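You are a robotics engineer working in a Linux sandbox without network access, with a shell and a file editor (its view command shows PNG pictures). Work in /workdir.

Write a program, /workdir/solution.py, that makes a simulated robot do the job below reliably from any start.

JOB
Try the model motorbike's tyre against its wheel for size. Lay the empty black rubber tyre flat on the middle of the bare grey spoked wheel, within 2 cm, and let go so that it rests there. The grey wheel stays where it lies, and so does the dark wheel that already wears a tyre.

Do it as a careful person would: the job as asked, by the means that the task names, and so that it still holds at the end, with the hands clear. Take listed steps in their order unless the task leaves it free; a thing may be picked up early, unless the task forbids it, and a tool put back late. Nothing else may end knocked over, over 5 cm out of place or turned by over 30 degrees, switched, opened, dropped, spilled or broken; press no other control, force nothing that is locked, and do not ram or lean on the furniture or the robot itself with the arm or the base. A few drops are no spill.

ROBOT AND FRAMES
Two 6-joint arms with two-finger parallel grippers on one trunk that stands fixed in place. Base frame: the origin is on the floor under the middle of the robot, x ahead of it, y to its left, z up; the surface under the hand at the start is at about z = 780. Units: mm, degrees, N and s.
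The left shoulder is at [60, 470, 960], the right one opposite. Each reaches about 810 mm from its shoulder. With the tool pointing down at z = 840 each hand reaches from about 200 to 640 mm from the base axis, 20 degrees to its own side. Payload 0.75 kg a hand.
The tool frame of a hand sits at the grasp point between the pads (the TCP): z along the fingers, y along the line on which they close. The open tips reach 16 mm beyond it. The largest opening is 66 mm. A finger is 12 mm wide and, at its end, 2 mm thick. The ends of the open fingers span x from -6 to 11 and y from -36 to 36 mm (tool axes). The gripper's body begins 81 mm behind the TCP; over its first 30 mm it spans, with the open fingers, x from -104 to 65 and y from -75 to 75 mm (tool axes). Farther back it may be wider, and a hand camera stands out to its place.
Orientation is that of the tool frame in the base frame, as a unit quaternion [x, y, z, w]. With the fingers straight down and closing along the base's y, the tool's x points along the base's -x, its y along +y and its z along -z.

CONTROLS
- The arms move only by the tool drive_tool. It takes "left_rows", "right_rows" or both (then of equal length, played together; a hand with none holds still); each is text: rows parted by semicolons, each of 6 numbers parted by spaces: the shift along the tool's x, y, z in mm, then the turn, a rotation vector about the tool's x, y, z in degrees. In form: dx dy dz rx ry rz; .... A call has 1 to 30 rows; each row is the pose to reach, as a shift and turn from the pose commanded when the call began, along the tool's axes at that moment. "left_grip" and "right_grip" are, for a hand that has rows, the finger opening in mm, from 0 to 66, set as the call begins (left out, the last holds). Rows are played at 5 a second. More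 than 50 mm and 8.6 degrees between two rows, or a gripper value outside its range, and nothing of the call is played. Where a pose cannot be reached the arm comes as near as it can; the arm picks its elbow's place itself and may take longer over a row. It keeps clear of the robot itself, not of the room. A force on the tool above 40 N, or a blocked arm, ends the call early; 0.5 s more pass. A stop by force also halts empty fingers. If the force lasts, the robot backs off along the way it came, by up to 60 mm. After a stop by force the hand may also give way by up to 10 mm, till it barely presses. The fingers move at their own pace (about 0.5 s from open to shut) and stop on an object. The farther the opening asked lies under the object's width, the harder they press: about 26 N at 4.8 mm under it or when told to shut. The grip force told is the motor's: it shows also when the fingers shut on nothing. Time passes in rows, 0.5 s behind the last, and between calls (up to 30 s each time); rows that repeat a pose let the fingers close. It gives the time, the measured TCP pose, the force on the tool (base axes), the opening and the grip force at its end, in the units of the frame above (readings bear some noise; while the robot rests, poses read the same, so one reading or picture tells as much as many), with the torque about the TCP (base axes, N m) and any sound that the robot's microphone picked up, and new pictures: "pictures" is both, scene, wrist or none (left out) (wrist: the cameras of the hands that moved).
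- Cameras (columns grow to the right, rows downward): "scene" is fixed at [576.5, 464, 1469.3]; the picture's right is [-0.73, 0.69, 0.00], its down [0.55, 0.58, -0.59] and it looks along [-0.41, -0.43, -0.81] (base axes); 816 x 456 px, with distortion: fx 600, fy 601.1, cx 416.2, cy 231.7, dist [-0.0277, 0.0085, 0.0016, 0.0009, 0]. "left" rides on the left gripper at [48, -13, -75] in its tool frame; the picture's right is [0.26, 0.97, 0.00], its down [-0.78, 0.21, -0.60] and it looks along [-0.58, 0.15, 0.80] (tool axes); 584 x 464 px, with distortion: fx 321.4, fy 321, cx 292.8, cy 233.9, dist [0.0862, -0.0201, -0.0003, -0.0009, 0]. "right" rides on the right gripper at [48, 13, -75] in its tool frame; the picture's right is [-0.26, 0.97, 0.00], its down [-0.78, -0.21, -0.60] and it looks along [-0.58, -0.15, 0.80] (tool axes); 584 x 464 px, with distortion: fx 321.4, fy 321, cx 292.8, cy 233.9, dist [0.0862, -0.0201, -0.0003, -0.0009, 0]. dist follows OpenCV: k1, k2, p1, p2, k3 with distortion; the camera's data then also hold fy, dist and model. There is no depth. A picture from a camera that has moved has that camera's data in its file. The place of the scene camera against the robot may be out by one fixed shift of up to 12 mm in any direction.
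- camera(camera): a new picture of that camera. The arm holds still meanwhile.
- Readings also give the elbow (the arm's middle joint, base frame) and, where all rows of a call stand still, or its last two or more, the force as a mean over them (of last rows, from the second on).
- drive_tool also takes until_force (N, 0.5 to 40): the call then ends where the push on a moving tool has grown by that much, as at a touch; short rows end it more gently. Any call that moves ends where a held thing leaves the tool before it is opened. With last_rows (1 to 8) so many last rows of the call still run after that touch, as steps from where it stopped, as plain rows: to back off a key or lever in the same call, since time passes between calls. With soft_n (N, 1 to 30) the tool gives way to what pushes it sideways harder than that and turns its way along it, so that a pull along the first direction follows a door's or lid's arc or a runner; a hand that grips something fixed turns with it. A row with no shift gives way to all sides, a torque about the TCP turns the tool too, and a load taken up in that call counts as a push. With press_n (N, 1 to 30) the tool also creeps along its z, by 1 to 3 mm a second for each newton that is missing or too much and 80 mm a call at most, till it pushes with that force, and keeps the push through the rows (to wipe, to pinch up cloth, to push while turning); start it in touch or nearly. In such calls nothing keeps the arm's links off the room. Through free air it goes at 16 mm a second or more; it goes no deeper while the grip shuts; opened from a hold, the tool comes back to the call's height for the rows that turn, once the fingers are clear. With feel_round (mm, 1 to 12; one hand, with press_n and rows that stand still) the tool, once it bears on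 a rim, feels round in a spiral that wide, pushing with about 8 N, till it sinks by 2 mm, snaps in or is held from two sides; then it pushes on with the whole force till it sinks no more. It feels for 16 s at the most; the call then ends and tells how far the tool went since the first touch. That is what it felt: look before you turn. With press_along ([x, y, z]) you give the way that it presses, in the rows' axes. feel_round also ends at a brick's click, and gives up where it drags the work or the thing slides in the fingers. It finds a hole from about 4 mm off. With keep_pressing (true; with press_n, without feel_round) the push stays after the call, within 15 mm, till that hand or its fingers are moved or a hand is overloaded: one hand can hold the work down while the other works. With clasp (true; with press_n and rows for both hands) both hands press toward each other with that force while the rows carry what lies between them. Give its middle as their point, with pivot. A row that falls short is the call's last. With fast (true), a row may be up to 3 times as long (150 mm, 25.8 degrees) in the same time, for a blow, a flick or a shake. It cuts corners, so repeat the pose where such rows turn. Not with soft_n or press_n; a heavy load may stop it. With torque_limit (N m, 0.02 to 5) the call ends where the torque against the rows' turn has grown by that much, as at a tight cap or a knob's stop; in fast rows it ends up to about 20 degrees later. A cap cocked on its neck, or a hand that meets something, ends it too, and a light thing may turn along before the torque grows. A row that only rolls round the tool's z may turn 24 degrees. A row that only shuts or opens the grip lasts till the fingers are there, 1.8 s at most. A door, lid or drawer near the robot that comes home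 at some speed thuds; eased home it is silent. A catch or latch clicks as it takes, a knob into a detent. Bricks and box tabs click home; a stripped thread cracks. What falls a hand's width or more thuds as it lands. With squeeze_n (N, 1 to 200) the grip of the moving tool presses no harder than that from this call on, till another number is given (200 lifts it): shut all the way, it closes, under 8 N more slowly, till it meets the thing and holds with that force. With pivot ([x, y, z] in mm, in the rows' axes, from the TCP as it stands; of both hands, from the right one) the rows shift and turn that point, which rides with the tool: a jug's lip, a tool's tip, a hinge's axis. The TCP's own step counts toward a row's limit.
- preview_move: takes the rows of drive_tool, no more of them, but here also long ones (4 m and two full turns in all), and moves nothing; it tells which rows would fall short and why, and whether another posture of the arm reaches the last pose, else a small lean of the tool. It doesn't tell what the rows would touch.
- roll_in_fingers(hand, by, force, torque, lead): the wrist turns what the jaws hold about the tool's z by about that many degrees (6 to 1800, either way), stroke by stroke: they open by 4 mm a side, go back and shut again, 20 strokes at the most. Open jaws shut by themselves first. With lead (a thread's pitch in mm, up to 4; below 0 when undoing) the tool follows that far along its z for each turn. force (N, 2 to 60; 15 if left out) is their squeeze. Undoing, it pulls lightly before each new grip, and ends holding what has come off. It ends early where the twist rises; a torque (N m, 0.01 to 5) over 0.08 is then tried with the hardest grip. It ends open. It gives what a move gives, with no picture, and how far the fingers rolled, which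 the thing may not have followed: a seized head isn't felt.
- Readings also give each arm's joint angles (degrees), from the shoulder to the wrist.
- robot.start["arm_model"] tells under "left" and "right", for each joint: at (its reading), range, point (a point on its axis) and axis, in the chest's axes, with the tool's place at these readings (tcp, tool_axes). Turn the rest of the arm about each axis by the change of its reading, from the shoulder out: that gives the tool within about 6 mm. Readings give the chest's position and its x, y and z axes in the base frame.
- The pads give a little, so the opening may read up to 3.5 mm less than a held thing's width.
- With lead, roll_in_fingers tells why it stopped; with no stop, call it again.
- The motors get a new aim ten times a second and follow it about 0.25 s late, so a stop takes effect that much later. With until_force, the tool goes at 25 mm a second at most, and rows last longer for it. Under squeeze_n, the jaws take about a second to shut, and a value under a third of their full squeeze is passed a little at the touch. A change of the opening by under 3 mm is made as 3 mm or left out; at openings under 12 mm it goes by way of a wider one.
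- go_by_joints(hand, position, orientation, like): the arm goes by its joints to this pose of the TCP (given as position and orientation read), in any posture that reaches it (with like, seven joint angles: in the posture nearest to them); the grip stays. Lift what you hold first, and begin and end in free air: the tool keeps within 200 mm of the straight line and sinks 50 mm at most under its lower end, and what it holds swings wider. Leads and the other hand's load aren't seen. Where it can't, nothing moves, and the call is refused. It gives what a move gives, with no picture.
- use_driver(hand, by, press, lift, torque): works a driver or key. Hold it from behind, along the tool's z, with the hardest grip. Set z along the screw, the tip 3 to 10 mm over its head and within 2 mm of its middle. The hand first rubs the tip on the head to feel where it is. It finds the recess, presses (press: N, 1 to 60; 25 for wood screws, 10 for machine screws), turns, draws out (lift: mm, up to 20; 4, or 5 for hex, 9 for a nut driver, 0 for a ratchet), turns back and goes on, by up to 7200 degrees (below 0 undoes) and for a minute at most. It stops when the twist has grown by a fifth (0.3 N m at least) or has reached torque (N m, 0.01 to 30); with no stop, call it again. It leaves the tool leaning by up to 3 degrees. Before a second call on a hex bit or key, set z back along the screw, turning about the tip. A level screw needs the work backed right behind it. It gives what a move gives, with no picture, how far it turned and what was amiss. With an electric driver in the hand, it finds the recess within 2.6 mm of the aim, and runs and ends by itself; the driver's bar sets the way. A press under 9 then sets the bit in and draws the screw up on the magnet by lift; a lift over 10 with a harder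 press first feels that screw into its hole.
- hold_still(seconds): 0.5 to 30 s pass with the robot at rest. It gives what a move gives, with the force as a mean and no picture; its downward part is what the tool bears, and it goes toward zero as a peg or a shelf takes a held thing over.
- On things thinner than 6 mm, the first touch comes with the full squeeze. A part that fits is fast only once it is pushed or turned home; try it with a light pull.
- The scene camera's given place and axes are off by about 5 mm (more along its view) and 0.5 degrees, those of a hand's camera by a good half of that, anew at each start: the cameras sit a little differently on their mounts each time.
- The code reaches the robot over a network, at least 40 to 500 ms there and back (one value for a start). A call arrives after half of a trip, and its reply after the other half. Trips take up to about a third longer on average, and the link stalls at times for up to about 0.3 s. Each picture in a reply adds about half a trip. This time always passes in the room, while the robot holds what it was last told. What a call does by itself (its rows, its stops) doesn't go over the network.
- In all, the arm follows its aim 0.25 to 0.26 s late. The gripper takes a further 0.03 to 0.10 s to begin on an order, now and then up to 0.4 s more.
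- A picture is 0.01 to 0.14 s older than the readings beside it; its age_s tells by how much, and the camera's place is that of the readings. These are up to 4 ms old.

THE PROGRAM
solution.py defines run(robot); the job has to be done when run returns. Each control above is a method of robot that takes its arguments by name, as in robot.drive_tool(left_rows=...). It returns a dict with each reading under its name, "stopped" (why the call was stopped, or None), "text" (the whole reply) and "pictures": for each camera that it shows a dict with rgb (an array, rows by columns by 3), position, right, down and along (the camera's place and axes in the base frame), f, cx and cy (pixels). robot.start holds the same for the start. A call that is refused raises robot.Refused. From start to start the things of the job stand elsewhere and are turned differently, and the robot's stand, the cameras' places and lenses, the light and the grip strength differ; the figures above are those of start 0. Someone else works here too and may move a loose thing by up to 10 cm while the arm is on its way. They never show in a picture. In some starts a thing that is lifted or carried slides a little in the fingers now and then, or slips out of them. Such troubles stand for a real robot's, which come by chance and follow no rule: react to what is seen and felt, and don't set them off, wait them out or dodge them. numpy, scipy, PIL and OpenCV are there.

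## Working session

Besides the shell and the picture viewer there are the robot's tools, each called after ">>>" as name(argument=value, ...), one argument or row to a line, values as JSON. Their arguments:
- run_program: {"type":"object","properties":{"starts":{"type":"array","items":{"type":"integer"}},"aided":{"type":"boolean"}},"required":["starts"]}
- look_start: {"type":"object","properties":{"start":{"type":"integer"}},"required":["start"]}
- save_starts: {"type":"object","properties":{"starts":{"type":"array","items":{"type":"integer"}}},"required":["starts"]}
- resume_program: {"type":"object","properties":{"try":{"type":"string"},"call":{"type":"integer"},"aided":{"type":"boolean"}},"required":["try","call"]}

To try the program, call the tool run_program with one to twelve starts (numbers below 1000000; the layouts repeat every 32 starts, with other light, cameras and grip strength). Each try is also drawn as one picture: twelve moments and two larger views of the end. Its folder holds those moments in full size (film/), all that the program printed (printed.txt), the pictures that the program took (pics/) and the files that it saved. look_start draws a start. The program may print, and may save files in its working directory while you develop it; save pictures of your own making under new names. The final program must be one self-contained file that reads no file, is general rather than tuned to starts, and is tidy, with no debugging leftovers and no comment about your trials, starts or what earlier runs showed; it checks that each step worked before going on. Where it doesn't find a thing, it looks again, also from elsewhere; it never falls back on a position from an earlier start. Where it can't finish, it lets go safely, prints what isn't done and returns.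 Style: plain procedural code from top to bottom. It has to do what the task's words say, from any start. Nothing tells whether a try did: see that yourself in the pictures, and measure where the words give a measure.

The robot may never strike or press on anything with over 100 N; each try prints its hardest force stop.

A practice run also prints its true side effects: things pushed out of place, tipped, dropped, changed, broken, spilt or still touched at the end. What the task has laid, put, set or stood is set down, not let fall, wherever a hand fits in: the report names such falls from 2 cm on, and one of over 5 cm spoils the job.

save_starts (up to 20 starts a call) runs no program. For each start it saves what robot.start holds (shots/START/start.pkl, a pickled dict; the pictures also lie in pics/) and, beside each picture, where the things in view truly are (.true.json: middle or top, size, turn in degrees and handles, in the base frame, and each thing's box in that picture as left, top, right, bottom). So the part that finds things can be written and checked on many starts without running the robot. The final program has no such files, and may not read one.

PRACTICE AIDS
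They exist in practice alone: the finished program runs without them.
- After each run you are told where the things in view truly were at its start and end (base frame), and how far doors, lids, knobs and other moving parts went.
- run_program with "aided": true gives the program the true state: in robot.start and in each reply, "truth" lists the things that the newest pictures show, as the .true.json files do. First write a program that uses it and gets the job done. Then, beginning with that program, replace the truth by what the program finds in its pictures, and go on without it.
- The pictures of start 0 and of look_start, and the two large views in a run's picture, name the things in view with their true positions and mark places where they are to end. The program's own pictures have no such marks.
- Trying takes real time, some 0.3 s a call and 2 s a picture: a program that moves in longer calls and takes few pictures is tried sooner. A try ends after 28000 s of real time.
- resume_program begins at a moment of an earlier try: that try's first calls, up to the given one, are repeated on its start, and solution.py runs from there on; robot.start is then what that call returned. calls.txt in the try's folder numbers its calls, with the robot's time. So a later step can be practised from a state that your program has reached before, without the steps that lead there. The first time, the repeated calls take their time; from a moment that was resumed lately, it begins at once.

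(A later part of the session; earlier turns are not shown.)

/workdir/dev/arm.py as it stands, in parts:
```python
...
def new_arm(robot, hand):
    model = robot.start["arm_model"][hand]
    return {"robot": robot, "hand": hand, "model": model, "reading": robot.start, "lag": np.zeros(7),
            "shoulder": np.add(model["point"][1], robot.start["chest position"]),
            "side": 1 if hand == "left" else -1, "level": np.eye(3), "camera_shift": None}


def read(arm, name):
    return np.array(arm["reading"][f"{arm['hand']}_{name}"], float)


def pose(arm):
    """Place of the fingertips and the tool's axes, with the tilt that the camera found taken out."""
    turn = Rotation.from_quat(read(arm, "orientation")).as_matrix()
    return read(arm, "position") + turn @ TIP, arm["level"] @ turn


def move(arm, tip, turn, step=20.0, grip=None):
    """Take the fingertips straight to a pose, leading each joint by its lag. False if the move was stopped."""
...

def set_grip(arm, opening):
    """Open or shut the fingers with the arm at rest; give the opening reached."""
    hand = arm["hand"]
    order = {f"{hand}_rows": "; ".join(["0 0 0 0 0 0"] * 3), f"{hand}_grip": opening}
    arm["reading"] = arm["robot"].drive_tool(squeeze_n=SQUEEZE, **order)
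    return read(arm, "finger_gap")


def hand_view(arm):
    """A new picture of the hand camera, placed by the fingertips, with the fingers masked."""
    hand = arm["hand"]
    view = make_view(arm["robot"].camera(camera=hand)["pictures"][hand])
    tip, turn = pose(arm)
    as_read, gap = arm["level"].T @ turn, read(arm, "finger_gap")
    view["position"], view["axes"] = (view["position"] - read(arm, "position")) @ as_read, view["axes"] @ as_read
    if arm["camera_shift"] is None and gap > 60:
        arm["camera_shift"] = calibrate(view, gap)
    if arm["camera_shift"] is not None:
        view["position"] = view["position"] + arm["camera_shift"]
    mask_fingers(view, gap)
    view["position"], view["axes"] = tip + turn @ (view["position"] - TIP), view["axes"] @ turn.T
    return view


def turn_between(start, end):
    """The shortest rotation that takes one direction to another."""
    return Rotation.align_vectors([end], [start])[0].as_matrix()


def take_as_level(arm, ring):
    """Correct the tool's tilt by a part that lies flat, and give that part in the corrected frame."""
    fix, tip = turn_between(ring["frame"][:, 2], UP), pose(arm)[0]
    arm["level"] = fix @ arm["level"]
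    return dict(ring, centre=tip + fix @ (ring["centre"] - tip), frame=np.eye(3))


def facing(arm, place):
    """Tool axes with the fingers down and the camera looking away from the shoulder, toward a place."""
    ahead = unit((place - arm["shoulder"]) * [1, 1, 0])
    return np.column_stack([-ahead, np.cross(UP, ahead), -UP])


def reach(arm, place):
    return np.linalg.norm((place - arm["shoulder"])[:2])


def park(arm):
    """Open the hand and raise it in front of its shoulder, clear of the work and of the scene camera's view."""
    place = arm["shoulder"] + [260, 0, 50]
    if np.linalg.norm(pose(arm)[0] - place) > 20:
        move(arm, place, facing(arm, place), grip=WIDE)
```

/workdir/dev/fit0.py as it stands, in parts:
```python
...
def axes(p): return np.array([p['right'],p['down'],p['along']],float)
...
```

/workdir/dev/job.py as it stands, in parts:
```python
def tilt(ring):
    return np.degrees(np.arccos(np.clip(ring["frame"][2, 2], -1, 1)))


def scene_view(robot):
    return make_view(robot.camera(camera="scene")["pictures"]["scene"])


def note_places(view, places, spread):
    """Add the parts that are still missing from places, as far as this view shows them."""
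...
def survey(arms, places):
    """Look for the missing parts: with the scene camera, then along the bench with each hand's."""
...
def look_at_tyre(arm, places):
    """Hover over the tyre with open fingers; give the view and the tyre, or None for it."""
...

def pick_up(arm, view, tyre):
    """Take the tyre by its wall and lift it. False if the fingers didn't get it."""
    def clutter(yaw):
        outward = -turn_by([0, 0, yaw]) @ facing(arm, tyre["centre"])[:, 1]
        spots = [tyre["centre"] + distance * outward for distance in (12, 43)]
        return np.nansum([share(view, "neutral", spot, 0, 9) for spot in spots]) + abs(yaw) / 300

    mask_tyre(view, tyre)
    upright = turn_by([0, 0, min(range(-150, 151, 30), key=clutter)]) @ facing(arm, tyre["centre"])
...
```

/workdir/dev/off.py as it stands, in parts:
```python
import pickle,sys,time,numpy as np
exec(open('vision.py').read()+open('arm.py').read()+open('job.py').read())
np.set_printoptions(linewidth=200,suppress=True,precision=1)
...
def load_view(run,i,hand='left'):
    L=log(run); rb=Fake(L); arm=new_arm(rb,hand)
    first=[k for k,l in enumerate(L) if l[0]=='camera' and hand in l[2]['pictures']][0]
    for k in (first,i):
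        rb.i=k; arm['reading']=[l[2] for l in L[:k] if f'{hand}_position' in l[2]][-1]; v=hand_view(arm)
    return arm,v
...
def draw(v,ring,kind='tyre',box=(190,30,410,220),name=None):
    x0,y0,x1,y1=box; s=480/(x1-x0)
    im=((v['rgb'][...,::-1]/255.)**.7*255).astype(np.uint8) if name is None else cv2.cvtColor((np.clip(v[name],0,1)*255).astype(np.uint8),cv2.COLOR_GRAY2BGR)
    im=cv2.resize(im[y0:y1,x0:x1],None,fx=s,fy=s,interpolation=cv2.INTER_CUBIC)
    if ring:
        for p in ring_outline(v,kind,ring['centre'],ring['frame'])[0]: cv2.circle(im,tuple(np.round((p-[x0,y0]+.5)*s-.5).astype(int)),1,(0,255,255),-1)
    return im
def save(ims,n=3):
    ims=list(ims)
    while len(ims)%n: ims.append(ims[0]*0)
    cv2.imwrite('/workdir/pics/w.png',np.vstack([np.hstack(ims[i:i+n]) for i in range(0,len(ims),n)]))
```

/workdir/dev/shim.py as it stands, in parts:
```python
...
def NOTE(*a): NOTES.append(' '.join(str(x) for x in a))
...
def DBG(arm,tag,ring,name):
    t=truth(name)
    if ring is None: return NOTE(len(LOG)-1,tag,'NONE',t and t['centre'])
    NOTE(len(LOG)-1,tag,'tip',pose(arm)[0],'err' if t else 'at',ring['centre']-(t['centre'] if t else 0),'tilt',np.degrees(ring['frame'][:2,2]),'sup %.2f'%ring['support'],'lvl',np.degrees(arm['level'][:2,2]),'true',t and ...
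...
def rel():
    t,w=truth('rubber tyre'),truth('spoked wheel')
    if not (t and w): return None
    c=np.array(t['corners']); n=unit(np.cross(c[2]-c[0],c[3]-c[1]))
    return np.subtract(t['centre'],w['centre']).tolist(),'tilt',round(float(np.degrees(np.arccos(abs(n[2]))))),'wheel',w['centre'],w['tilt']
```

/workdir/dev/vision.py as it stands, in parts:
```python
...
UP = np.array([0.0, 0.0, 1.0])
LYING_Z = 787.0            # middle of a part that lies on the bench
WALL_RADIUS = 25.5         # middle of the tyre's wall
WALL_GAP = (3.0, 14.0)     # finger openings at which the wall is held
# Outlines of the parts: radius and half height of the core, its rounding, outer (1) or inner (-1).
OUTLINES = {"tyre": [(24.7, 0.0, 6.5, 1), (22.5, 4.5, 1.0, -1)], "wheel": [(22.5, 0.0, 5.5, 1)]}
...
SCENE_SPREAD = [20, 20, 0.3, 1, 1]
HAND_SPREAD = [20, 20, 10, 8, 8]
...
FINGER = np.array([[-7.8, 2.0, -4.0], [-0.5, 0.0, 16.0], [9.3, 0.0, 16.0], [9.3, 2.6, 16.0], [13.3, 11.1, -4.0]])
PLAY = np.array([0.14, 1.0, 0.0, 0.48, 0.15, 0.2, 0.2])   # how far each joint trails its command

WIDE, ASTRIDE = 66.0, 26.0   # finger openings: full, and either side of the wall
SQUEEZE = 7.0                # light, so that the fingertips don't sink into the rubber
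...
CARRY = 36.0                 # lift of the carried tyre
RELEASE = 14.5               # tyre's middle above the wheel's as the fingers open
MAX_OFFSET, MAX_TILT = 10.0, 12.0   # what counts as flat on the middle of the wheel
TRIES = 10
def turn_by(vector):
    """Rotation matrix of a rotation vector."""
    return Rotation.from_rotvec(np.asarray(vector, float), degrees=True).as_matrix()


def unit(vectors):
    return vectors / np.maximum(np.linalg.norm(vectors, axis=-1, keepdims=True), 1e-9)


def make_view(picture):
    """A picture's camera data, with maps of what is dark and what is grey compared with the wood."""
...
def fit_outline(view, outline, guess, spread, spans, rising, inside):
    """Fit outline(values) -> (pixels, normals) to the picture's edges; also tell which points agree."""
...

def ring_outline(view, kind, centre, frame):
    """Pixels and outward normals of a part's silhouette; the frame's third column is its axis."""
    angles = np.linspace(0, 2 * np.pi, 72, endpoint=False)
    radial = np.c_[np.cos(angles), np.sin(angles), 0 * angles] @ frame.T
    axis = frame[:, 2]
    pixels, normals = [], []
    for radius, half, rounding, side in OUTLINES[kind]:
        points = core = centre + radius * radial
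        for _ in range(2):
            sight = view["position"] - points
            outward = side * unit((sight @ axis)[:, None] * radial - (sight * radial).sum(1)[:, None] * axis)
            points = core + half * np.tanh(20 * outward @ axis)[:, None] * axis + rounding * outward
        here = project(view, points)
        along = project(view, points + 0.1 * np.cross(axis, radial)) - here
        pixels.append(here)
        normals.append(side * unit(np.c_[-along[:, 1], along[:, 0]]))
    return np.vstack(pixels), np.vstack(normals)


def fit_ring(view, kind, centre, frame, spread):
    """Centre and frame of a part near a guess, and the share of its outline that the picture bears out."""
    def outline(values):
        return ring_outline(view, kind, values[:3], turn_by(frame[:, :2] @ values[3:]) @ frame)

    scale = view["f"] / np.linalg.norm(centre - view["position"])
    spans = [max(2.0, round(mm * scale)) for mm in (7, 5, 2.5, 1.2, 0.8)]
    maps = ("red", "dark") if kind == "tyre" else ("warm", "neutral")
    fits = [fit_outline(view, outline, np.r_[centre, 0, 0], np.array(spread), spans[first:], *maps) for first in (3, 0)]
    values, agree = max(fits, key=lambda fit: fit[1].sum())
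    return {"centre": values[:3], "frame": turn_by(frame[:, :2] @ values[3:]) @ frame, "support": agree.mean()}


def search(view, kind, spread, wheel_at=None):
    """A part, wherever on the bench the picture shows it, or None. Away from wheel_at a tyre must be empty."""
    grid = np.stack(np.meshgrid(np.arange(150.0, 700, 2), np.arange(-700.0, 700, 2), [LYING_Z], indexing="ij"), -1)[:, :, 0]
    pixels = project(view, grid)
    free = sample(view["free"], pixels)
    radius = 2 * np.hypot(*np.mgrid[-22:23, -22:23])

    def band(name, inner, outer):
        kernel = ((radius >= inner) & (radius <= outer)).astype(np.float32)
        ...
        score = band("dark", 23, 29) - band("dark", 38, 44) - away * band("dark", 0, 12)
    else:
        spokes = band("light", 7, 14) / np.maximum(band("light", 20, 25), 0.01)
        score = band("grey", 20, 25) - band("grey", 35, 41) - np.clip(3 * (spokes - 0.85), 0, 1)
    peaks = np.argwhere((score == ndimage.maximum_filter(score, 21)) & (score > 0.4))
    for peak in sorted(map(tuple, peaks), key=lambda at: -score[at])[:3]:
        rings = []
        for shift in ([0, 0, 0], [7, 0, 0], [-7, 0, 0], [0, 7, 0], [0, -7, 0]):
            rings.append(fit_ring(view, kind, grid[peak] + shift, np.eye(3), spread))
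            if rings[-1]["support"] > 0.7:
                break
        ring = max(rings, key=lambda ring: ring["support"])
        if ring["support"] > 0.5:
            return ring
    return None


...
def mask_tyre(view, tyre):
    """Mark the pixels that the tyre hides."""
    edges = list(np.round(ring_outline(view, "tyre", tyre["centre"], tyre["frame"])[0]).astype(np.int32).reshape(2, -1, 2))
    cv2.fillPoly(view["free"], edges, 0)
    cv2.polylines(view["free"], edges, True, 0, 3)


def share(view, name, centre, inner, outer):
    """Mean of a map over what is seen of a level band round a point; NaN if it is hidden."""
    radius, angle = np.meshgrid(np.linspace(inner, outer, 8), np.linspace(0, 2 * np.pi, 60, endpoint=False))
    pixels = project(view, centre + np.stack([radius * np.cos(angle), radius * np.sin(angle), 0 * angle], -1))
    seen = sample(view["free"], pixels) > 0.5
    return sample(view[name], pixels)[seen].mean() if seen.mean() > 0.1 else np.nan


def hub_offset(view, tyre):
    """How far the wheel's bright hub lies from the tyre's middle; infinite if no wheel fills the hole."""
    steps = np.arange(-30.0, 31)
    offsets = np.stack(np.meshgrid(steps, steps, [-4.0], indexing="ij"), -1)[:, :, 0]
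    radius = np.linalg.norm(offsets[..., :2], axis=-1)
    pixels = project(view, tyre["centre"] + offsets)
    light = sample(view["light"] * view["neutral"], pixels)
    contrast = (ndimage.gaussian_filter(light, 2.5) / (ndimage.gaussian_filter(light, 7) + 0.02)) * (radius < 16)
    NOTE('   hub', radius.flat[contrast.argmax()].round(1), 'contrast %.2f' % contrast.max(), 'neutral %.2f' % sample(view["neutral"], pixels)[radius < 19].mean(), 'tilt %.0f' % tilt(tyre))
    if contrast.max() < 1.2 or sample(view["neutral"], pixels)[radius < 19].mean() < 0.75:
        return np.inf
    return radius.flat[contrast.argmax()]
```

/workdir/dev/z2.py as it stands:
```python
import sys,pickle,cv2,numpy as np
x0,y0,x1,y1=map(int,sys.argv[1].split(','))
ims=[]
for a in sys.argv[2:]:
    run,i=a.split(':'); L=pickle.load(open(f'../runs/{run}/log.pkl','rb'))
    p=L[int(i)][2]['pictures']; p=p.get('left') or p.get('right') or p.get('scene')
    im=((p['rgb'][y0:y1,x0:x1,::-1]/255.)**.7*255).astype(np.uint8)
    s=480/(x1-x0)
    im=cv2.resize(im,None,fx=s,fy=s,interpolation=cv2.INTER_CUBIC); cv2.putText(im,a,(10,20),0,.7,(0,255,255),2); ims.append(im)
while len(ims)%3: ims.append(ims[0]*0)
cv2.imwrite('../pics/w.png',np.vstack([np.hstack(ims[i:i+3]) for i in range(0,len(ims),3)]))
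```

```bash
cd /workdir/dev && sed 's/\.0\b//g; s/lvl.*//' ../runs/009_start8/notes.txt | grep -v -E ' h40| h18|hover|places'; python z2.py 150,50,480,330 009_start8:7 009_start8:9 009_start8:13
```

```text
9 h-2 tip [437.5 299.  783.4] err [-1.2 -1.5  0.1] tilt [-0.1  0. ] sup 0.39 
SPREAD 34 2 miss [-1.4  0.2 -1.7] ([440, 300, 787], [787, 787, 787, 787], 13.6, 0)
  spread ([440, 299, 787], [786, 786, 786, 786], 32.4, 0.1)
  up ([442, 300, 811], [810, 810, 810, 810], 32.8, 0)
  5s ([444, 299, 813], [813, 813, 812, 812], 32.8, 0.1)
13 held tip [441.8 298.  810.8] err [-2.9 -2.   5.2] tilt [ 8.9 -7.6] sup 0.39 
      inhand [ 0.2 -1.1 -7.5] [-11.   -2.8] 32.8
  down ([436, 301, 789], [788, 789, 789, 788], 32.8, 0)
  shut ([434, 302, 787], [786, 786, 786, 786], 29.2, 0.1)
  shut ([434, 302, 787], [787, 787, 787, 787], 14.2, 0.1)
20 h-2 tip [432.7 299.7 786.7] err [-0.6 -1.7  0.1] tilt [ 0.9 -0.8] sup 0.41 
SPREAD 40 2 miss [-0.3  0.8  1.6] ([434, 302, 787], [787, 787, 787, 787], 14.2, 0)
  spread ([434, 301, 787], [786, 786, 786, 785], 38.4, 0.1)
  up ([435, 301, 811], [810, 810, 810, 810], 38.8, 0.1)
  5s ([437, 300, 813], [812, 812, 812, 812], 38.8, 0.1)
24 held tip [434.8 298.4 813.5] err [-3.7 -2.7  7.6] tilt [ 12.7 -10. ] sup 0.40 
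      inhand [ 0.9 -1.6 -7.2] [-15.5  -3.8] 38.8
  down ([432, 302, 790], [789, 789, 789, 789], 38.8, 0.1)
  shut ([432, 302, 787], [787, 786, 786, 787], 34.4, 0.1)
  shut ([432, 302, 787], [787, 787, 787, 787], 13.2, 0)
31 h1 tip [429.7 301.1 788.5] err [-1.2 -1.1  0. ] tilt [-0.5  0.2] sup 0.42 
SPREAD 40 -1 miss [-1.1  0.3  0.5] ([432, 302, 787], [787, 787, 787, 787], 13.2, 0)
  spread ([432, 302, 787], [786, 786, 786, 786], 38.8, 0)
  up ([433, 301, 810], [809, 809, 809, 810], 39.2, 0)
  5s ([435, 300, 812], [812, 811, 812, 812], 39.2, 0)
35 held tip [431.9 299.8 814.1] err [-3.7 -1.9  7.4] tilt [10.7 -7.8] sup 0.40 
      inhand [-0.2 -1.8 -5.3] [-13.   -2.9] 39.2
  down ([430, 303, 791], [790, 790, 791, 791], 39.2, 0)
  shut ([429, 304, 790], [789, 789, 789, 790], 35.4, 0)
  shut ([428, 304, 787], [787, 787, 787, 787], 14.2, 0)
42 h-4 tip [426.8 304.  783.5] err [-1.1 -1.5  0.1] tilt [0.1 0.3] sup 0.38 
SPREAD 40 4 miss [-0.7 -1.3  0.3] ([428, 304, 787], [787, 787, 787, 787], 14.2, 0)
  spread ([429, 305, 787], [785, 786, 786, 785], 37.6, 0.1)
  up ([430, 304, 811], [809, 810, 810, 809], 38, 0)
  5s ([431, 303, 813], [812, 812, 812, 812], 38, 0.1)
46 held tip [429.3 302.  809.6] err [-4.6 -1.9  8.7] tilt [ 15.9 -10.4] sup 0.33 
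      inhand [  1.3  -1.7 -12. ] [-18.7  -2.9] 38
  down ([426, 306, 790], [789, 789, 789, 789], 38, 0)
  shut ([425, 307, 788], [787, 788, 788, 787], 33.6, 0.3)
  shut ([426, 307, 787], [787, 787, 787, 787], 14.6, 0.1)
53 h-2 tip [423.7 306.6 785. ] err [-1.1 -1.8  0.1] tilt [ 0.  -0.3] sup 0.37 
SPREAD 66 2 miss [-1.7 -0.7 -0.2] ([426, 307, 787], [787, 787, 787, 787], 14.6, 0.1)
  spread ([427, 308, 788], [789, 788, 788, 789], 59.6, 0.1)
  up ([428, 305, 807], [807, 807, 807, 809], 60.2, 0)
  5s ([429, 304, 810], [809, 809, 809, 811], 60.2, 0.1)
57 held tip [426.2 304.5 809.3] err [-7.4 -1.1 12.7] tilt [ 18.4 -15.2] sup 0.25 
      inhand [  3.5  -3.3 -13.4] [-22.9  -5.5] 60.2
  down ([424, 307, 790], [789, 789, 790, 791], 60.2, 0.1)
  shut ([424, 308, 788], [790, 788, 789, 786], 52.4, 0.1)
  shut ([423, 310, 787], [787, 787, 787, 787], 13.2, 0)
```

View /workdir/pics/w.png

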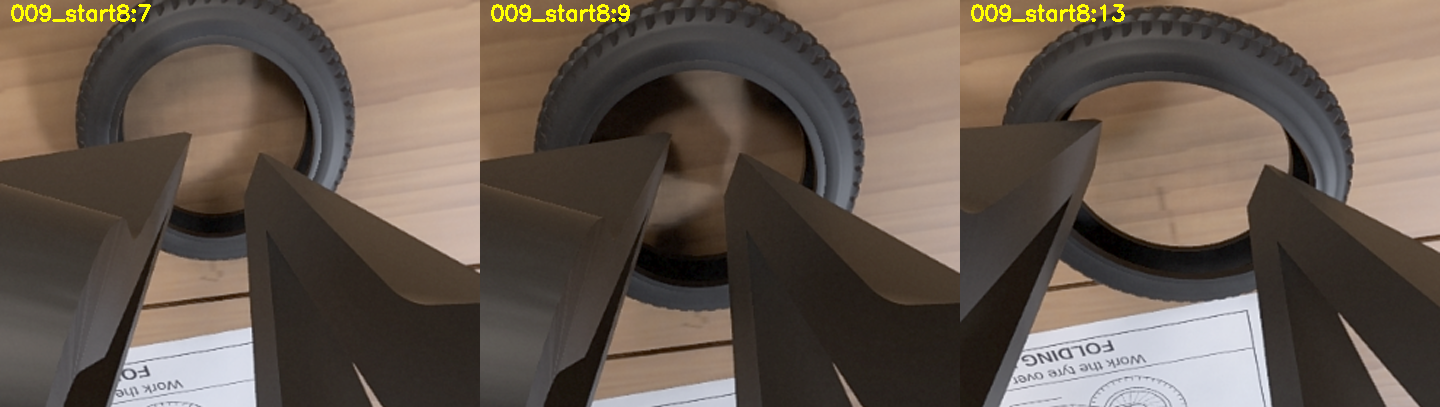

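```bash
cd /workdir/dev && mkdir -p v2 && cp vision.py arm.py job.py shim.py v2/ && python - <<'E'
s=open('vision.py').read()
old=s[s.index('def fit_ring('):s.index('def search(')]
new='''def fit_ring(view, kind, guess, spread, give=0.01):
    """Fit a part near a guess, with up to give per cent of stretch; its support is the share of outline seen."""
    def ring(values):
        frame = turn_by(guess["frame"][:, :2] @ values[3:5]) @ guess["frame"]
        return {"centre": values[:3], "frame": frame * np.r_[1 + values[5:] / 100, 1]}

    def outline(values):
        return ring_outline(view, kind, ring(values))

    scale = view["f"] / np.linalg.norm(guess["centre"] - view["position"])
    spans = [max(2.0, round(mm * scale)) for mm in (7, 5, 2.5, 1.2, 0.8)]
    maps = ("red", "dark") if kind == "tyre" else ("warm", "neutral")
    start, spread = np.r_[guess["centre"], 0, 0, 0, 0], np.r_[spread, give, give]
    fits = [fit_outline(view, outline, start, spread, spans[first:], *maps) for first in (3, 0)]
    values, agree = max(fits, key=lambda fit: fit[1].sum())
    return dict(ring(values), support=agree.mean())


'''
s=s.replace(old,new)
s=s.replace('''def ring_outline(view, kind, centre, frame):
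    """Pixels and outward normals of a part's silhouette; the frame's third column is its axis."""
    angles = np.linspace(0, 2 * np.pi, 72, endpoint=False)
    radial = np.c_[np.cos(angles), np.sin(angles), 0 * angles] @ frame.T
    axis = frame[:, 2]
''','''def ring_outline(view, kind, ring):
    """Pixels and outward normals of a part's silhouette; the third column of its frame is its axis."""
    angles = np.linspace(0, 2 * np.pi, 72, endpoint=False)
    circle = np.c_[np.cos(angles), np.sin(angles), 0 * angles]
    middle = ring["centre"] + WALL_RADIUS * circle @ ring["frame"].T
    radial, axis = unit(circle @ np.linalg.inv(ring["frame"])), ring["frame"][:, 2]
''')
s=s.replace('points = core = centre + radius * radial','points = core = middle + (radius - WALL_RADIUS) * radial')
s=s.replace('fit_ring(view, kind, grid[peak] + shift, np.eye(3), spread)','fit_ring(view, kind, {"centre": grid[peak] + shift, "frame": np.eye(3)}, spread)')
s=s.replace('ring_outline(view, "tyre", tyre["centre"], tyre["frame"])','ring_outline(view, "tyre", tyre)')
open('vision.py','w').write(s)
s=open('off.py').read()
s=s.replace("ring_outline(v,kind,ring['centre'],ring['frame'])","ring_outline(v,kind,ring)")
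open('off.py','w').write(s)
E
python - <<'E'
exec(open('off.py').read())
np.set_printoptions(precision=2)
ims=[]
for i,d in ((13,3.7+.7),(24,.4+1.2),(35,-1.5+1.2),(46,3.7+1)):
    arm,v=load_view('009_start8',i); tip,turn=pose(arm)
    g={'centre':tip+turn@[-1,0,-d],'frame':turn@np.diag([-1.,1,-1])}
    for sp in ([3,3,.3,.3,.3],[3,3,3,4,4]):
        t0=time.time(); f=fit_ring(v,'tyre',g,sp,give=15)
        print(i,read(arm,'finger_gap'),(f['centre']-tip)@turn,np.degrees(f['frame'][:,2]@turn)[:2],np.linalg.norm(f['frame'],axis=0),'%.2f'%f['support'],'%.2fs'%(time.time()-t0))
        if sp[2]<1: keep=f
    im=draw(v,keep,box=(0,0,584,400))
    if i==24:
        for off,col in (([15,-60],(0,0,255)),([10,62],(255,0,0)),([35,-50],(0,255,0))):
            w={'centre':tip+turn@[*off,34],'frame':g['frame']}
            for p in ring_outline(v,'wheel',w)[0]: cv2.circle(im,tuple(np.round(p*480/584).astype(int)),1,col,-1)
    ims.append(im)
save(ims[:3])
E
```

```text
13 32.8 [-0.06 -0.03 -4.56] [0.34 0.02] [0.89 1.07 1.  ] 0.50 0.24s
13 32.8 [ 1.58 -0.18 -7.42] [4.58 1.31] [0.83 1.04 1.  ] 0.58 0.28s
24 38.8 [-0.17 -0.21 -1.83] [ 0.21 -0.04] [0.85 1.12 1.  ] 0.50 0.23s
24 38.8 [ 1.58 -0.53 -5.1 ] [ 4.55 -0.13] [0.79 1.07 1.  ] 0.59 0.27s
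35 39.2 [-1.64 -0.46  0.21] [0.3  0.02] [0.88 1.11 1.  ] 0.45 0.26s
35 39.2 [ 0.23 -0.69 -3.08] [5.88 0.33] [0.82 1.07 1.  ] 0.55 0.27s
46 38.0 [-0.49  0.09 -4.98] [0.02 0.04] [0.81 1.19 1.  ] 0.40 0.29s
46 38.0 [ 1.58 -0.26 -8.77] [5.2  0.32] [0.75 1.13 1.  ] 0.45 0.31s
```

View /workdir/pics/w.png

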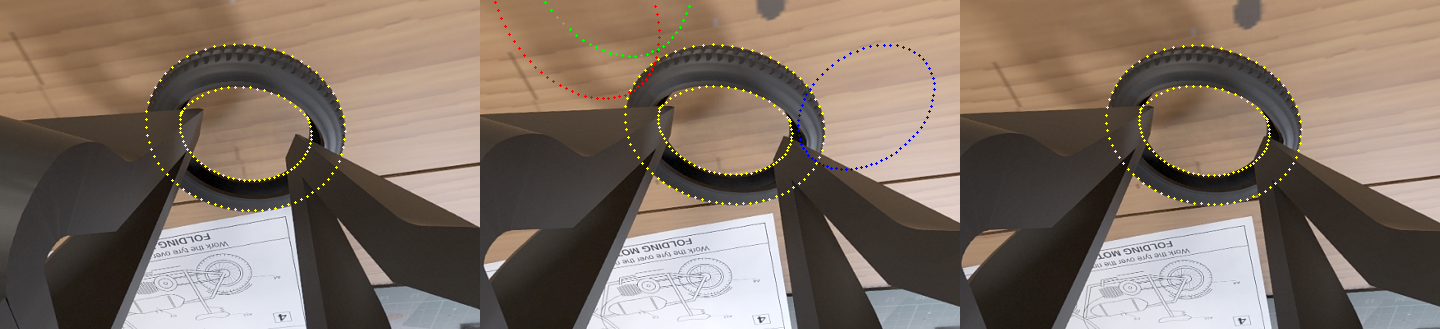

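```bash
cd /workdir/dev && python - <<'E'
s=open('vision.py').read()
old=s[s.index('def share('):s.index('def hub_offset(')]
s=s.replace(old,'')
s=s.replace('''WALL_GAP = (3.0, 14.0)     # finger openings at which the wall is held
''','')
old=s[s.index('WIDE, ASTRIDE'):s.index('CARRY = ')]
s=s.replace(old,'''WIDE, NARROW, SPREAD = 66.0, 16.0, 37.0   # finger openings: full, loose in the tyre's hole, holding it from within
GRIP_DEPTH = 1.0             # fingertips below the tyre's middle
''')
s=s.replace('PLAY = np.array([0.14, 1.0,','PLAY = np.array([0.14, 1.1,')
open('vision.py','w').write(s)
s=open('arm.py').read()
old=s[s.index('def set_grip('):s.index('def hand_view(')]
s=s.replace(old,'''def set_grip(arm, opening):
    hand = arm["hand"]
    order = {f"{hand}_rows": "; ".join(["0 0 0 0 0 0"] * 3), f"{hand}_grip": opening}
    arm["reading"] = arm["robot"].drive_tool(**order)


''')
open('arm.py','w').write(s)
s=open('job.py').read()
s=s[:s.index('def pick_up(')]+'''def to_tool(arm, ring):
    """A part as seen from the fingertips, in the tool's axes."""
    tip, turn = pose(arm)
    return {"centre": (ring["centre"] - tip) @ turn, "frame": turn.T @ ring["frame"]}


def held_tyre(arm):
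    """The tyre in the base frame, by its last measured seat on the fingers."""
    tip, turn = pose(arm)
    return {"centre": tip + turn @ arm["seat"]["centre"], "frame": turn @ arm["seat"]["frame"]}


def pick_up(arm, tyre):
    """Put both fingers into the tyre's hole, spread them and lift. False if they didn't get it."""
    upright = facing(arm, tyre["centre"])
    for height in (40, 18) + 3 * (-GRIP_DEPTH,):
        if height > 0 and tilt(tyre) < 7:
            tyre = take_as_level(arm, tyre)
        axis = tyre["frame"][:, 2]
        if not move(arm, tyre["centre"] + height * axis, turn_between(UP, axis) @ upright, step=10, grip=NARROW):
            return False
        tyre = fit_ring(hand_view(arm), "tyre", tyre, [10, 10, 10, 3, 3])
        DBG(arm, 'h%g' % height, tyre, 'rubber tyre')
        if tyre["support"] < 0.25:
            return False
        if np.all(np.abs(to_tool(arm, tyre)["centre"] - [0, 0, -GRIP_DEPTH]) < [3.5, 4, 2]):
            break
    else:
        return False
    NOTE('   grip miss', to_tool(arm, tyre)["centre"] - [0, 0, -GRIP_DEPTH])
    set_grip(arm, SPREAD)
    arm["seat"] = {"centre": to_tool(arm, tyre)["centre"] * [1, 0, 1], "frame": np.diag([-1.0, 1, -1])}
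    oval = fit_ring(hand_view(arm), "tyre", held_tyre(arm), [3, 3, 0.3, 0.3, 0.3], give=15)
    length, width = np.linalg.norm(oval["frame"], axis=0)[:2]
    NOTE('   oval %.2f %.2f sup %.2f' % (length, width, oval["support"]), to_tool(arm, oval)["centre"], read(arm, 'finger_gap'))
    if oval["support"] < 0.25 or width < 1.03 * length:
        return False
    arm["seat"], arm["taken_at"] = to_tool(arm, oval), pose(arm)
    move(arm, pose(arm)[0] + CARRY * UP, upright, step=10)
    return True


def look_past_tyre(arm):
    """Measure how the tyre sits on the fingers; give the view with it masked, or None if it is gone."""
    view = hand_view(arm)
    tyre = fit_ring(view, "tyre", held_tyre(arm), [3, 1, 3, 3, 3])
    seat = to_tool(arm, tyre)
    DBG(arm, 'held', tyre, 'rubber tyre')
    NOTE('      inhand', seat["centre"], np.degrees(seat['frame'][:2, 2]), read(arm, 'finger_gap'))
    if tyre["support"] < 0.25 or np.linalg.norm(seat["centre"]) > 10:
        return None
    arm["seat"] = seat
    mask_tyre(view, tyre)
    return view


def carry(arm, centre, upright, step=20.0):
    """Bring the held tyre's middle to a point, with the tyre level. False if the move was stopped."""
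    turn = turn_between(upright @ arm["seat"]["frame"][:, 2], UP) @ upright
    for _ in range(4):
        if not move(arm, centre - turn @ arm["seat"]["centre"], turn, step):
            return False
        NOTE('      miss', held_tyre(arm)["centre"] - centre)
        if np.all(np.abs(held_tyre(arm)["centre"] - centre) < max(2, step / 3)):
            break
    return True


def lower_onto_wheel(arm, places):
    """Carry the tyre to the wheel and lower it to the rim. False if the wheel or the tyre is lost."""
    if look_past_tyre(arm) is None:
        return False
    height = held_tyre(arm)["centre"][2]
    for _ in range(5):
        upright = facing(arm, places["wheel"])
        carry(arm, np.r_[places["wheel"][:2], height] + 62 * arm["side"] * upright[:, 1], upright)
        view = look_past_tyre(arm)
        if view is None:
            return False
        seen = search(view, "wheel", HAND_SPREAD)
        DBG(arm, 'wheel', seen, 'spoked wheel')
        wheel = seen or search(scene_view(arm["robot"]), "wheel", SCENE_SPREAD)
        expected = places.pop("wheel")
        if wheel is None:
            return False
        places["wheel"] = wheel["centre"]
        if seen is None or np.linalg.norm((wheel["centre"] - expected)[:2]) > 20:
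            continue
        wheel = take_as_level(arm, wheel)
        for above in (34, 23):
            carry(arm, wheel["centre"] + above * UP, upright, step=10)
            view = look_past_tyre(arm)
            if view is None:
                return False
            rim = fit_ring(view, "wheel", wheel, [6, 6, 0.3, 0.3, 0.3])
            DBG(arm, 'wheel%d' % above, rim, 'spoked wheel')
            if rim["support"] > 0.1:
                wheel = rim
        if wheel is rim:
            carry(arm, wheel["centre"] + RELEASE * UP, upright, step=3)
            NOTE('   RELEASE', rel())
            return True
        carry(arm, np.r_[wheel["centre"][:2], height], upright, step=10)
    return False


def put_back(arm):
    """Lower the tyre to where it was taken from."""
    tip, turn = arm["taken_at"]
    move(arm, np.r_[pose(arm)[0][:2], tip[2] + CARRY], pose(arm)[1], step=10)
    for height in (CARRY, 12, 2):
        if not move(arm, tip + height * UP, turn, step=10):
            return


def let_go(arm):
    """Draw the fingers together and straight up out of the hole."""
    set_grip(arm, NARROW)
    NOTE('   OPENED', rel())
    tip, turn = pose(arm)
    move(arm, tip + 30 * UP, turn, step=10)
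    NOTE('   RISEN', rel())


def run(robot):
    arms = [new_arm(robot, hand) for hand in ("left", "right")]
    places = {}
    note_places(make_view(robot.start["pictures"]["scene"]), places, SCENE_SPREAD)
    for _ in range(TRIES):
        if len(places) < 2 and not survey(arms, places):
            break
        arm, other = sorted(arms, key=lambda arm: max(reach(arm, place) for place in places.values()))
        park(other)
        view, tyre = look_at_tyre(arm, places)
        if tyre is None:
            continue
        offset = hub_offset(view, tyre)
        if offset < MAX_OFFSET and tilt(tyre) < MAX_TILT:
            park(arm)
            print(f"Done: the tyre rests on the wheel, {offset:.0f} mm from its middle.")
            return
        if pick_up(arm, tyre):
            if not lower_onto_wheel(arm, places) and look_past_tyre(arm) is not None:
                NOTE('PUT BACK')
                put_back(arm)
            centre = held_tyre(arm)["centre"]
            places["tyre"] = np.r_[centre[:2], min(centre[2], LYING_Z + RELEASE)]
        let_go(arm)
    print("Not done: the tyre is not on the wheel.")
'''
open('job.py','w').write(s)
E
cat > sm.sh <<'E'
#!/bin/bash
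# summary of runs with prefix $1
for d in $(ls -d /workdir/runs/$1_start* | sort -V); do echo "== $(basename $d)"; grep -E "${2:-grip miss|oval|RELEASE|OPENED|RISEN|PUT|NONE|!}" $d/notes.txt | sed "s/\.0\b//g; s/lvl.*//; s/'//g; s/  */ /g" | tr '\n' ';'; echo; done
E
chmod +x sm.sh; cat vision.py arm.py job.py shim.py > ../solution.py
```

```text
(no output)
```

>>> run_program(
  starts=[8,10,11,12,13,14],
  aided=true,
)

```text
start 8: the program ran to its end; ended at 580 s after 340 calls; force stops 0; side effects: none; picture: runs/010_start8/film.png
truly, at the start (base frame, mm): black rubber tyre middle [440.0, 300.0, 787.0]; grey spoked wheel middle [320.0, 109.0, 787.0], turned 113.0 degrees; grey model engine middle [311.0, 8.0, 793.0], turned -90.0 degrees; timer dial middle [575.0, -135.0, 828.0], turned to 0.0 degrees (shut 0.0, open 355.0); kitchen timer middle [575.0, -135.0, 797.0], turned -90.0 degrees; black computer mouse middle [630.0, -19.0, 801.0], turned -87.0 degrees; left mouse button middle [653.0, 0.0, 810.0], turned to -0.0 degrees (shut 0.0, open 2.0); right mouse button middle [656.0, -35.0, 810.0], turned to -0.0 degrees (shut 0.0, open 2.0); scroll wheel middle [662.0, -18.0, 802.0], turned to 0.0 degrees (shut 0.0, open 360.0); steel tweezers middle [654.0, 162.0, 788.0], turned 43.0 degrees; tweezer leg middle [652.0, 152.0, 788.0], turned to -0.0 degrees (shut 0.0, open 6.0); tiny black bracket middle [642.0, 218.0, 785.0], turned -85.0 degrees; instruction sheet middle [657.0, 225.0, 783.0], its own corners [[502.0, 318.0, 780.0], [517.0, 111.0, 780.0], [811.0, 132.0, 783.0], [797.0, 339.0, 784.0]], 100% lying open
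truly, at the end (base frame, mm): black rubber tyre middle [446.0, 305.0, 787.0]; grey spoked wheel middle [320.0, 109.0, 787.0], turned 113.0 degrees; tiny black bracket middle [642.0, 218.0, 785.0], turned -85.0 degrees; instruction sheet middle [657.0, 225.0, 783.0], its own corners [[502.0, 318.0, 780.0], [517.0, 111.0, 780.0], [811.0, 132.0, 783.0], [797.0, 339.0, 784.0]], 100% lying open; steel tweezers middle [654.0, 162.0, 788.0], turned 43.0 degrees; tweezer leg middle [652.0, 152.0, 788.0], turned to -0.0 degrees (shut 0.0, open 6.0); left mouse button middle [653.0, 0.0, 810.0], turned to -0.0 degrees (shut 0.0, open 2.0); black computer mouse middle [630.0, -19.0, 801.0], turned -87.0 degrees; pencil middle [600.0, -375.0, 784.0], turned -2.0 degrees; scroll wheel middle [662.0, -18.0, 802.0], turned to 0.0 degrees (shut 0.0, open 360.0); right mouse button middle [656.0, -35.0, 810.0], turned to -0.0 degrees (shut 0.0, open 2.0); blue sprue nippers middle [759.0, 19.0, 787.0], turned -90.0 degrees; steel parts dish middle [595.0, -255.0, 801.0], turned -90.0 degrees; magnifying glass middle [650.0, -500.0, 789.0], turned -20.0 degrees
truly, parts that move: timer dial turns from 0 (shut) to 355 (open) degrees: 0 at the start, 0 to 0 on the way, 0 at the end; left mouse button turns from 0 (shut) to 2 (open) degrees: -0 at the start, -0 to -0 on the way, -0 at the end; right mouse button turns from 0 (shut) to 2 (open) degrees: -0 at the start, -0 to -0 on the way, -0 at the end; scroll wheel turns from 0 (shut) to 360 (open) degrees: 0 at the start, 0 to 0 on the way, 0 at the end; tweezer leg turns from 0 (shut) to 6 (open) degrees: -0 at the start, -0 to -0 on the way, -0 at the end
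Not done: the tyre is not on the wheel.

start 10: the program ran to its end; ended at 60 s after 33 calls; force stops 0; side effects: none; picture: runs/010_start10/film.png
truly, at the start (base frame, mm): black rubber tyre middle [440.0, 200.0, 787.0]; grey spoked wheel middle [448.0, 49.0, 787.0], turned -52.0 degrees; grey model engine middle [438.0, -211.0, 793.0], turned -90.0 degrees; wooden display base middle [610.0, 540.0, 789.0], turned -90.0 degrees; timer dial middle [575.0, -235.0, 828.0], turned to 0.0 degrees (shut 0.0, open 355.0); narrow sprue middle [698.0, 357.0, 787.0], turned -90.0 degrees; kitchen timer middle [575.0, -235.0, 797.0], turned -90.0 degrees; black computer mouse middle [630.0, -119.0, 801.0], turned -87.0 degrees; instruction sheet middle [657.0, 125.0, 783.0], its own corners [[502.0, 218.0, 780.0], [517.0, 11.0, 780.0], [811.0, 32.0, 783.0], [796.0, 239.0, 784.0]], 100% lying open; left mouse button middle [653.0, -100.0, 810.0], turned to -0.0 degrees (shut 0.0, open 2.0)
truly, at the end (base frame, mm): black rubber tyre middle [448.0, 48.0, 799.0]; grey spoked wheel middle [448.0, 49.0, 787.0], turned -50.0 degrees; pencil middle [600.0, -475.0, 784.0], turned -2.0 degrees; grey model engine middle [438.0, -211.0, 793.0], turned -90.0 degrees; steel parts dish middle [595.0, -355.0, 801.0], turned -90.0 degrees; timer dial middle [575.0, -235.0, 828.0], turned to 0.0 degrees (shut 0.0, open 355.0); kitchen timer middle [575.0, -235.0, 797.0], turned -90.0 degrees; magnifying glass middle [650.0, -600.0, 789.0], turned -20.0 degrees
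truly, parts that move: timer dial turns from 0 (shut) to 355 (open) degrees: 0 at the start, 0 to 0 on the way, 0 at the end; left mouse button turns from 0 (shut) to 2 (open) degrees: -0 at the start, -0 to -0 on the way, -0 at the end; tweezer leg turns from 0 (shut) to 6 (open) degrees: -0 at the start, -0 to -0 on the way, -0 at the end; scroll wheel turns from 0 (shut) to 360 (open) degrees: 0 at the start, 0 to 0 on the way, 0 at the end; right mouse button turns from 0 (shut) to 2 (open) degrees: -0 at the start, -0 to -0 on the way, -0 at the end; nipper handle turns from 0 (shut) to 18 (open) degrees: -0 at the start, -0 to -0 on the way, -0 at the end
Done: the tyre rests on the wheel, 0 mm from its middle.

start 11: the program ran to its end; ended at 41 s after 25 calls; force stops 0; side effects: none; picture: runs/010_start11/film.png
truly, at the start (base frame, mm): black rubber tyre middle [440.0, 200.0, 787.0]; grey spoked wheel middle [320.0, 56.0, 787.0], turned 37.0 degrees; grey model engine middle [375.0, -92.0, 793.0], turned -90.0 degrees; timer dial middle [575.0, -235.0, 828.0], turned to 0.0 degrees (shut 0.0, open 355.0); black computer mouse middle [630.0, -119.0, 801.0], turned -87.0 degrees; kitchen timer middle [575.0, -235.0, 797.0], turned -90.0 degrees; left mouse button middle [653.0, -100.0, 810.0], turned to -0.0 degrees (shut 0.0, open 2.0); right mouse button middle [656.0, -135.0, 810.0], turned to -0.0 degrees (shut 0.0, open 2.0); scroll wheel middle [662.0, -118.0, 802.0], turned to 0.0 degrees (shut 0.0, open 360.0); steel tweezers middle [654.0, 62.0, 788.0], turned 43.0 degrees; tweezer leg middle [652.0, 52.0, 788.0], turned to -0.0 degrees (shut 0.0, open 6.0); wooden display base middle [610.0, 540.0, 789.0], turned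 -90.0 degrees; narrow sprue middle [698.0, 357.0, 787.0], turned -90.0 degrees; instruction sheet middle [657.0, 125.0, 783.0], its own corners [[502.0, 218.0, 780.0], [517.0, 11.0, 780.0], [811.0, 32.0, 783.0], [797.0, 239.0, 784.0]], 100% lying open; steel parts dish middle [595.0, -355.0, 801.0], turned -90.0 degrees; blue sprue nippers middle [759.0, -81.0, 787.0], turned -90.0 degrees
truly, at the end (base frame, mm): black rubber tyre middle [321.0, 54.0, 799.0]; grey spoked wheel middle [320.0, 56.0, 787.0], turned 37.0 degrees; pencil middle [600.0, -475.0, 784.0], turned -2.0 degrees; steel parts dish middle [595.0, -355.0, 801.0], turned -90.0 degrees; timer dial middle [575.0, -235.0, 828.0], turned to 0.0 degrees (shut 0.0, open 355.0); kitchen timer middle [575.0, -235.0, 797.0], turned -90.0 degrees; magnifying glass middle [650.0, -600.0, 789.0], turned -20.0 degrees; grey model engine middle [375.0, -92.0, 793.0], turned -90.0 degrees
truly, parts that move: timer dial turns from 0 (shut) to 355 (open) degrees: 0 at the start, 0 to 0 on the way, 0 at the end; left mouse button turns from 0 (shut) to 2 (open) degrees: -0 at the start, -0 to -0 on the way, -0 at the end; right mouse button turns from 0 (shut) to 2 (open) degrees: -0 at the start, -0 to -0 on the way, -0 at the end; scroll wheel turns from 0 (shut) to 360 (open) degrees: 0 at the start, 0 to 0 on the way, 0 at the end; tweezer leg turns from 0 (shut) to 6 (open) degrees: -0 at the start, -0 to -0 on the way, -0 at the end
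Done: the tyre rests on the wheel, 1 mm from its middle.

start 12: the program ran to its end; ended at 95 s after 68 calls; force stops 0; side effects: none; picture: runs/010_start12/film.png
truly, at the start (base frame, mm): black rubber tyre middle [440.0, 250.0, 787.0]; grey spoked wheel middle [376.0, 50.0, 787.0], turned 159.0 degrees; grey model engine middle [438.0, -147.0, 793.0], turned -90.0 degrees; tiny black bracket middle [642.0, 168.0, 785.0], turned -85.0 degrees; instruction sheet middle [657.0, 175.0, 783.0], its own corners [[502.0, 268.0, 780.0], [517.0, 61.0, 780.0], [811.0, 82.0, 783.0], [797.0, 289.0, 784.0]], 100% lying open; timer dial middle [575.0, -185.0, 828.0], turned to 0.0 degrees (shut 0.0, open 355.0); narrow sprue middle [698.0, 407.0, 787.0], turned -90.0 degrees; steel tweezers middle [654.0, 112.0, 788.0], turned 43.0 degrees; tweezer leg middle [652.0, 102.0, 788.0], turned to -0.0 degrees (shut 0.0, open 6.0); kitchen timer middle [575.0, -185.0, 797.0], turned -90.0 degrees; wooden display base middle [610.0, 590.0, 789.0], turned -90.0 degrees; black computer mouse middle [630.0, -69.0, 801.0], turned -87.0 degrees; left mouse button middle [653.0, -50.0, 810.0], turned to -0.0 degrees (shut 0.0, open 2.0); right mouse button middle [656.0, -85.0, 810.0], turned to -0.0 degrees (shut 0.0, open 2.0)
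truly, at the end (base frame, mm): black rubber tyre middle [377.0, 49.0, 799.0]; grey spoked wheel middle [376.0, 50.0, 787.0], turned 159.0 degrees; pencil middle [600.0, -425.0, 784.0], turned -2.0 degrees; wooden display base middle [610.0, 590.0, 789.0], turned -90.0 degrees; steel parts dish middle [595.0, -305.0, 801.0], turned -90.0 degrees; grey model engine middle [438.0, -147.0, 793.0], turned -90.0 degrees; timer dial middle [575.0, -185.0, 828.0], turned to 0.0 degrees (shut 0.0, open 355.0); magnifying glass middle [650.0, -550.0, 789.0], turned -20.0 degrees; kitchen timer middle [575.0, -185.0, 797.0], turned -90.0 degrees; wooden stirrer middle [557.0, 755.0, 781.0], turned -88.0 degrees
truly, parts that move: timer dial turns from 0 (shut) to 355 (open) degrees: 0 at the start, 0 to 0 on the way, 0 at the end; tweezer leg turns from 0 (shut) to 6 (open) degrees: -0 at the start, -0 to -0 on the way, -0 at the end; left mouse button turns from 0 (shut) to 2 (open) degrees: -0 at the start, -0 to -0 on the way, -0 at the end; right mouse button turns from 0 (shut) to 2 (open) degrees: -0 at the start, -0 to -0 on the way, -0 at the end; scroll wheel turns from 0 (shut) to 360 (open) degrees: 0 at the start, 0 to 0 on the way, 0 at the end
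Done: the tyre rests on the wheel, 1 mm from its middle.

start 13: the program ran to its end; ended at 78 s after 49 calls; force stops 0; side effects: none; picture: runs/010_start13/film.png
truly, at the start (base frame, mm): black rubber tyre middle [440.0, 200.0, 787.0]; grey spoked wheel middle [361.0, -11.0, 787.0], turned 83.0 degrees; grey model engine middle [438.0, -31.0, 793.0], turned -90.0 degrees; wooden display base middle [610.0, 540.0, 789.0], turned -90.0 degrees; narrow sprue middle [698.0, 357.0, 787.0], turned -90.0 degrees; tiny black bracket middle [642.0, 118.0, 785.0], turned -85.0 degrees; instruction sheet middle [657.0, 125.0, 783.0], its own corners [[502.0, 218.0, 780.0], [517.0, 11.0, 780.0], [811.0, 32.0, 783.0], [796.0, 239.0, 784.0]], 100% lying open; timer dial middle [575.0, -235.0, 828.0], turned to 0.0 degrees (shut 0.0, open 355.0); wooden stirrer middle [557.0, 705.0, 781.0], turned -88.0 degrees; yellow paint brush middle [592.0, 691.0, 782.0], turned -96.0 degrees; kitchen timer middle [575.0, -235.0, 797.0], turned -90.0 degrees; black computer mouse middle [630.0, -119.0, 801.0], turned -87.0 degrees; left mouse button middle [653.0, -100.0, 810.0], turned to -0.0 degrees (shut 0.0, open 2.0); steel tweezers middle [654.0, 62.0, 788.0], turned 43.0 degrees; tweezer leg middle [652.0, 52.0, 788.0], turned to -0.0 degrees (shut 0.0, open 6.0); right mouse button middle [656.0, -135.0, 810.0], turned to -0.0 degrees (shut 0.0, open 2.0)
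truly, at the end (base frame, mm): black rubber tyre middle [363.0, -12.0, 799.0]; grey spoked wheel middle [361.0, -11.0, 787.0], turned 82.0 degrees; pencil middle [600.0, -475.0, 784.0], turned -2.0 degrees; steel parts dish middle [595.0, -355.0, 801.0], turned -90.0 degrees; wooden display base middle [610.0, 540.0, 789.0], turned -90.0 degrees; timer dial middle [575.0, -235.0, 828.0], turned to 0.0 degrees (shut 0.0, open 355.0); wooden stirrer middle [557.0, 705.0, 781.0], turned -88.0 degrees; kitchen timer middle [575.0, -235.0, 797.0], turned -90.0 degrees; yellow paint brush middle [592.0, 691.0, 782.0], turned -96.0 degrees; magnifying glass middle [650.0, -600.0, 789.0], turned -20.0 degrees
truly, parts that move: timer dial turns from 0 (shut) to 355 (open) degrees: 0 at the start, 0 to 0 on the way, 0 at the end; left mouse button turns from 0 (shut) to 2 (open) degrees: -0 at the start, -0 to -0 on the way, -0 at the end; tweezer leg turns from 0 (shut) to 6 (open) degrees: -0 at the start, -0 to -0 on the way, -0 at the end; right mouse button turns from 0 (shut) to 2 (open) degrees: -0 at the start, -0 to -0 on the way, -0 at the end; scroll wheel turns from 0 (shut) to 360 (open) degrees: 0 at the start, 0 to 0 on the way, 0 at the end
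Done: the tyre rests on the wheel, 2 mm from its middle.

start 14: the program ran to its end; ended at 63 s after 43 calls; force stops 0; side effects: none; picture: runs/010_start14/film.png
truly, at the start (base frame, mm): black rubber tyre middle [440.0, 200.0, 787.0]; grey spoked wheel middle [302.0, 34.0, 787.0], turned 158.0 degrees; grey model engine middle [438.0, -40.0, 793.0], turned -90.0 degrees; instruction sheet middle [657.0, 125.0, 783.0], its own corners [[502.0, 218.0, 780.0], [517.0, 11.0, 780.0], [811.0, 32.0, 783.0], [796.0, 239.0, 784.0]], 100% lying open; narrow sprue middle [698.0, 357.0, 787.0], turned -90.0 degrees; timer dial middle [575.0, -235.0, 828.0], turned to 0.0 degrees (shut 0.0, open 355.0); wooden display base middle [610.0, 540.0, 789.0], turned -90.0 degrees; black computer mouse middle [630.0, -119.0, 801.0], turned -87.0 degrees; kitchen timer middle [575.0, -235.0, 797.0], turned -90.0 degrees; steel tweezers middle [654.0, 62.0, 788.0], turned 43.0 degrees; left mouse button middle [653.0, -100.0, 810.0], turned to -0.0 degrees (shut 0.0, open 2.0); tweezer leg middle [652.0, 52.0, 788.0], turned to -0.0 degrees (shut 0.0, open 6.0); right mouse button middle [656.0, -135.0, 810.0], turned to -0.0 degrees (shut 0.0, open 2.0); scroll wheel middle [662.0, -117.0, 802.0], turned to 0.0 degrees (shut 0.0, open 360.0)
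truly, at the end (base frame, mm): black rubber tyre middle [303.0, 33.0, 799.0]; grey spoked wheel middle [302.0, 34.0, 787.0], turned 158.0 degrees; pencil middle [600.0, -475.0, 784.0], turned -2.0 degrees; steel parts dish middle [595.0, -355.0, 801.0], turned -90.0 degrees; timer dial middle [575.0, -235.0, 828.0], turned to 0.0 degrees (shut 0.0, open 355.0); kitchen timer middle [575.0, -235.0, 797.0], turned -90.0 degrees; magnifying glass middle [650.0, -600.0, 789.0], turned -20.0 degrees
truly, parts that move: timer dial turns from 0 (shut) to 355 (open) degrees: 0 at the start, 0 to 0 on the way, 0 at the end; left mouse button turns from 0 (shut) to 2 (open) degrees: -0 at the start, -0 to -0 on the way, -0 at the end; tweezer leg turns from 0 (shut) to 6 (open) degrees: -0 at the start, -0 to -0 on the way, -0 at the end; right mouse button turns from 0 (shut) to 2 (open) degrees: -0 at the start, -0 to -0 on the way, -0 at the end; scroll wheel turns from 0 (shut) to 360 (open) degrees: 0 at the start, 0 to 0 on the way, 0 at the end; nipper handle turns from 0 (shut) to 18 (open) degrees: -0 at the start, -0 to -0 on the way, -0 at the end
Done: the tyre rests on the wheel, 1 mm from its middle.
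```

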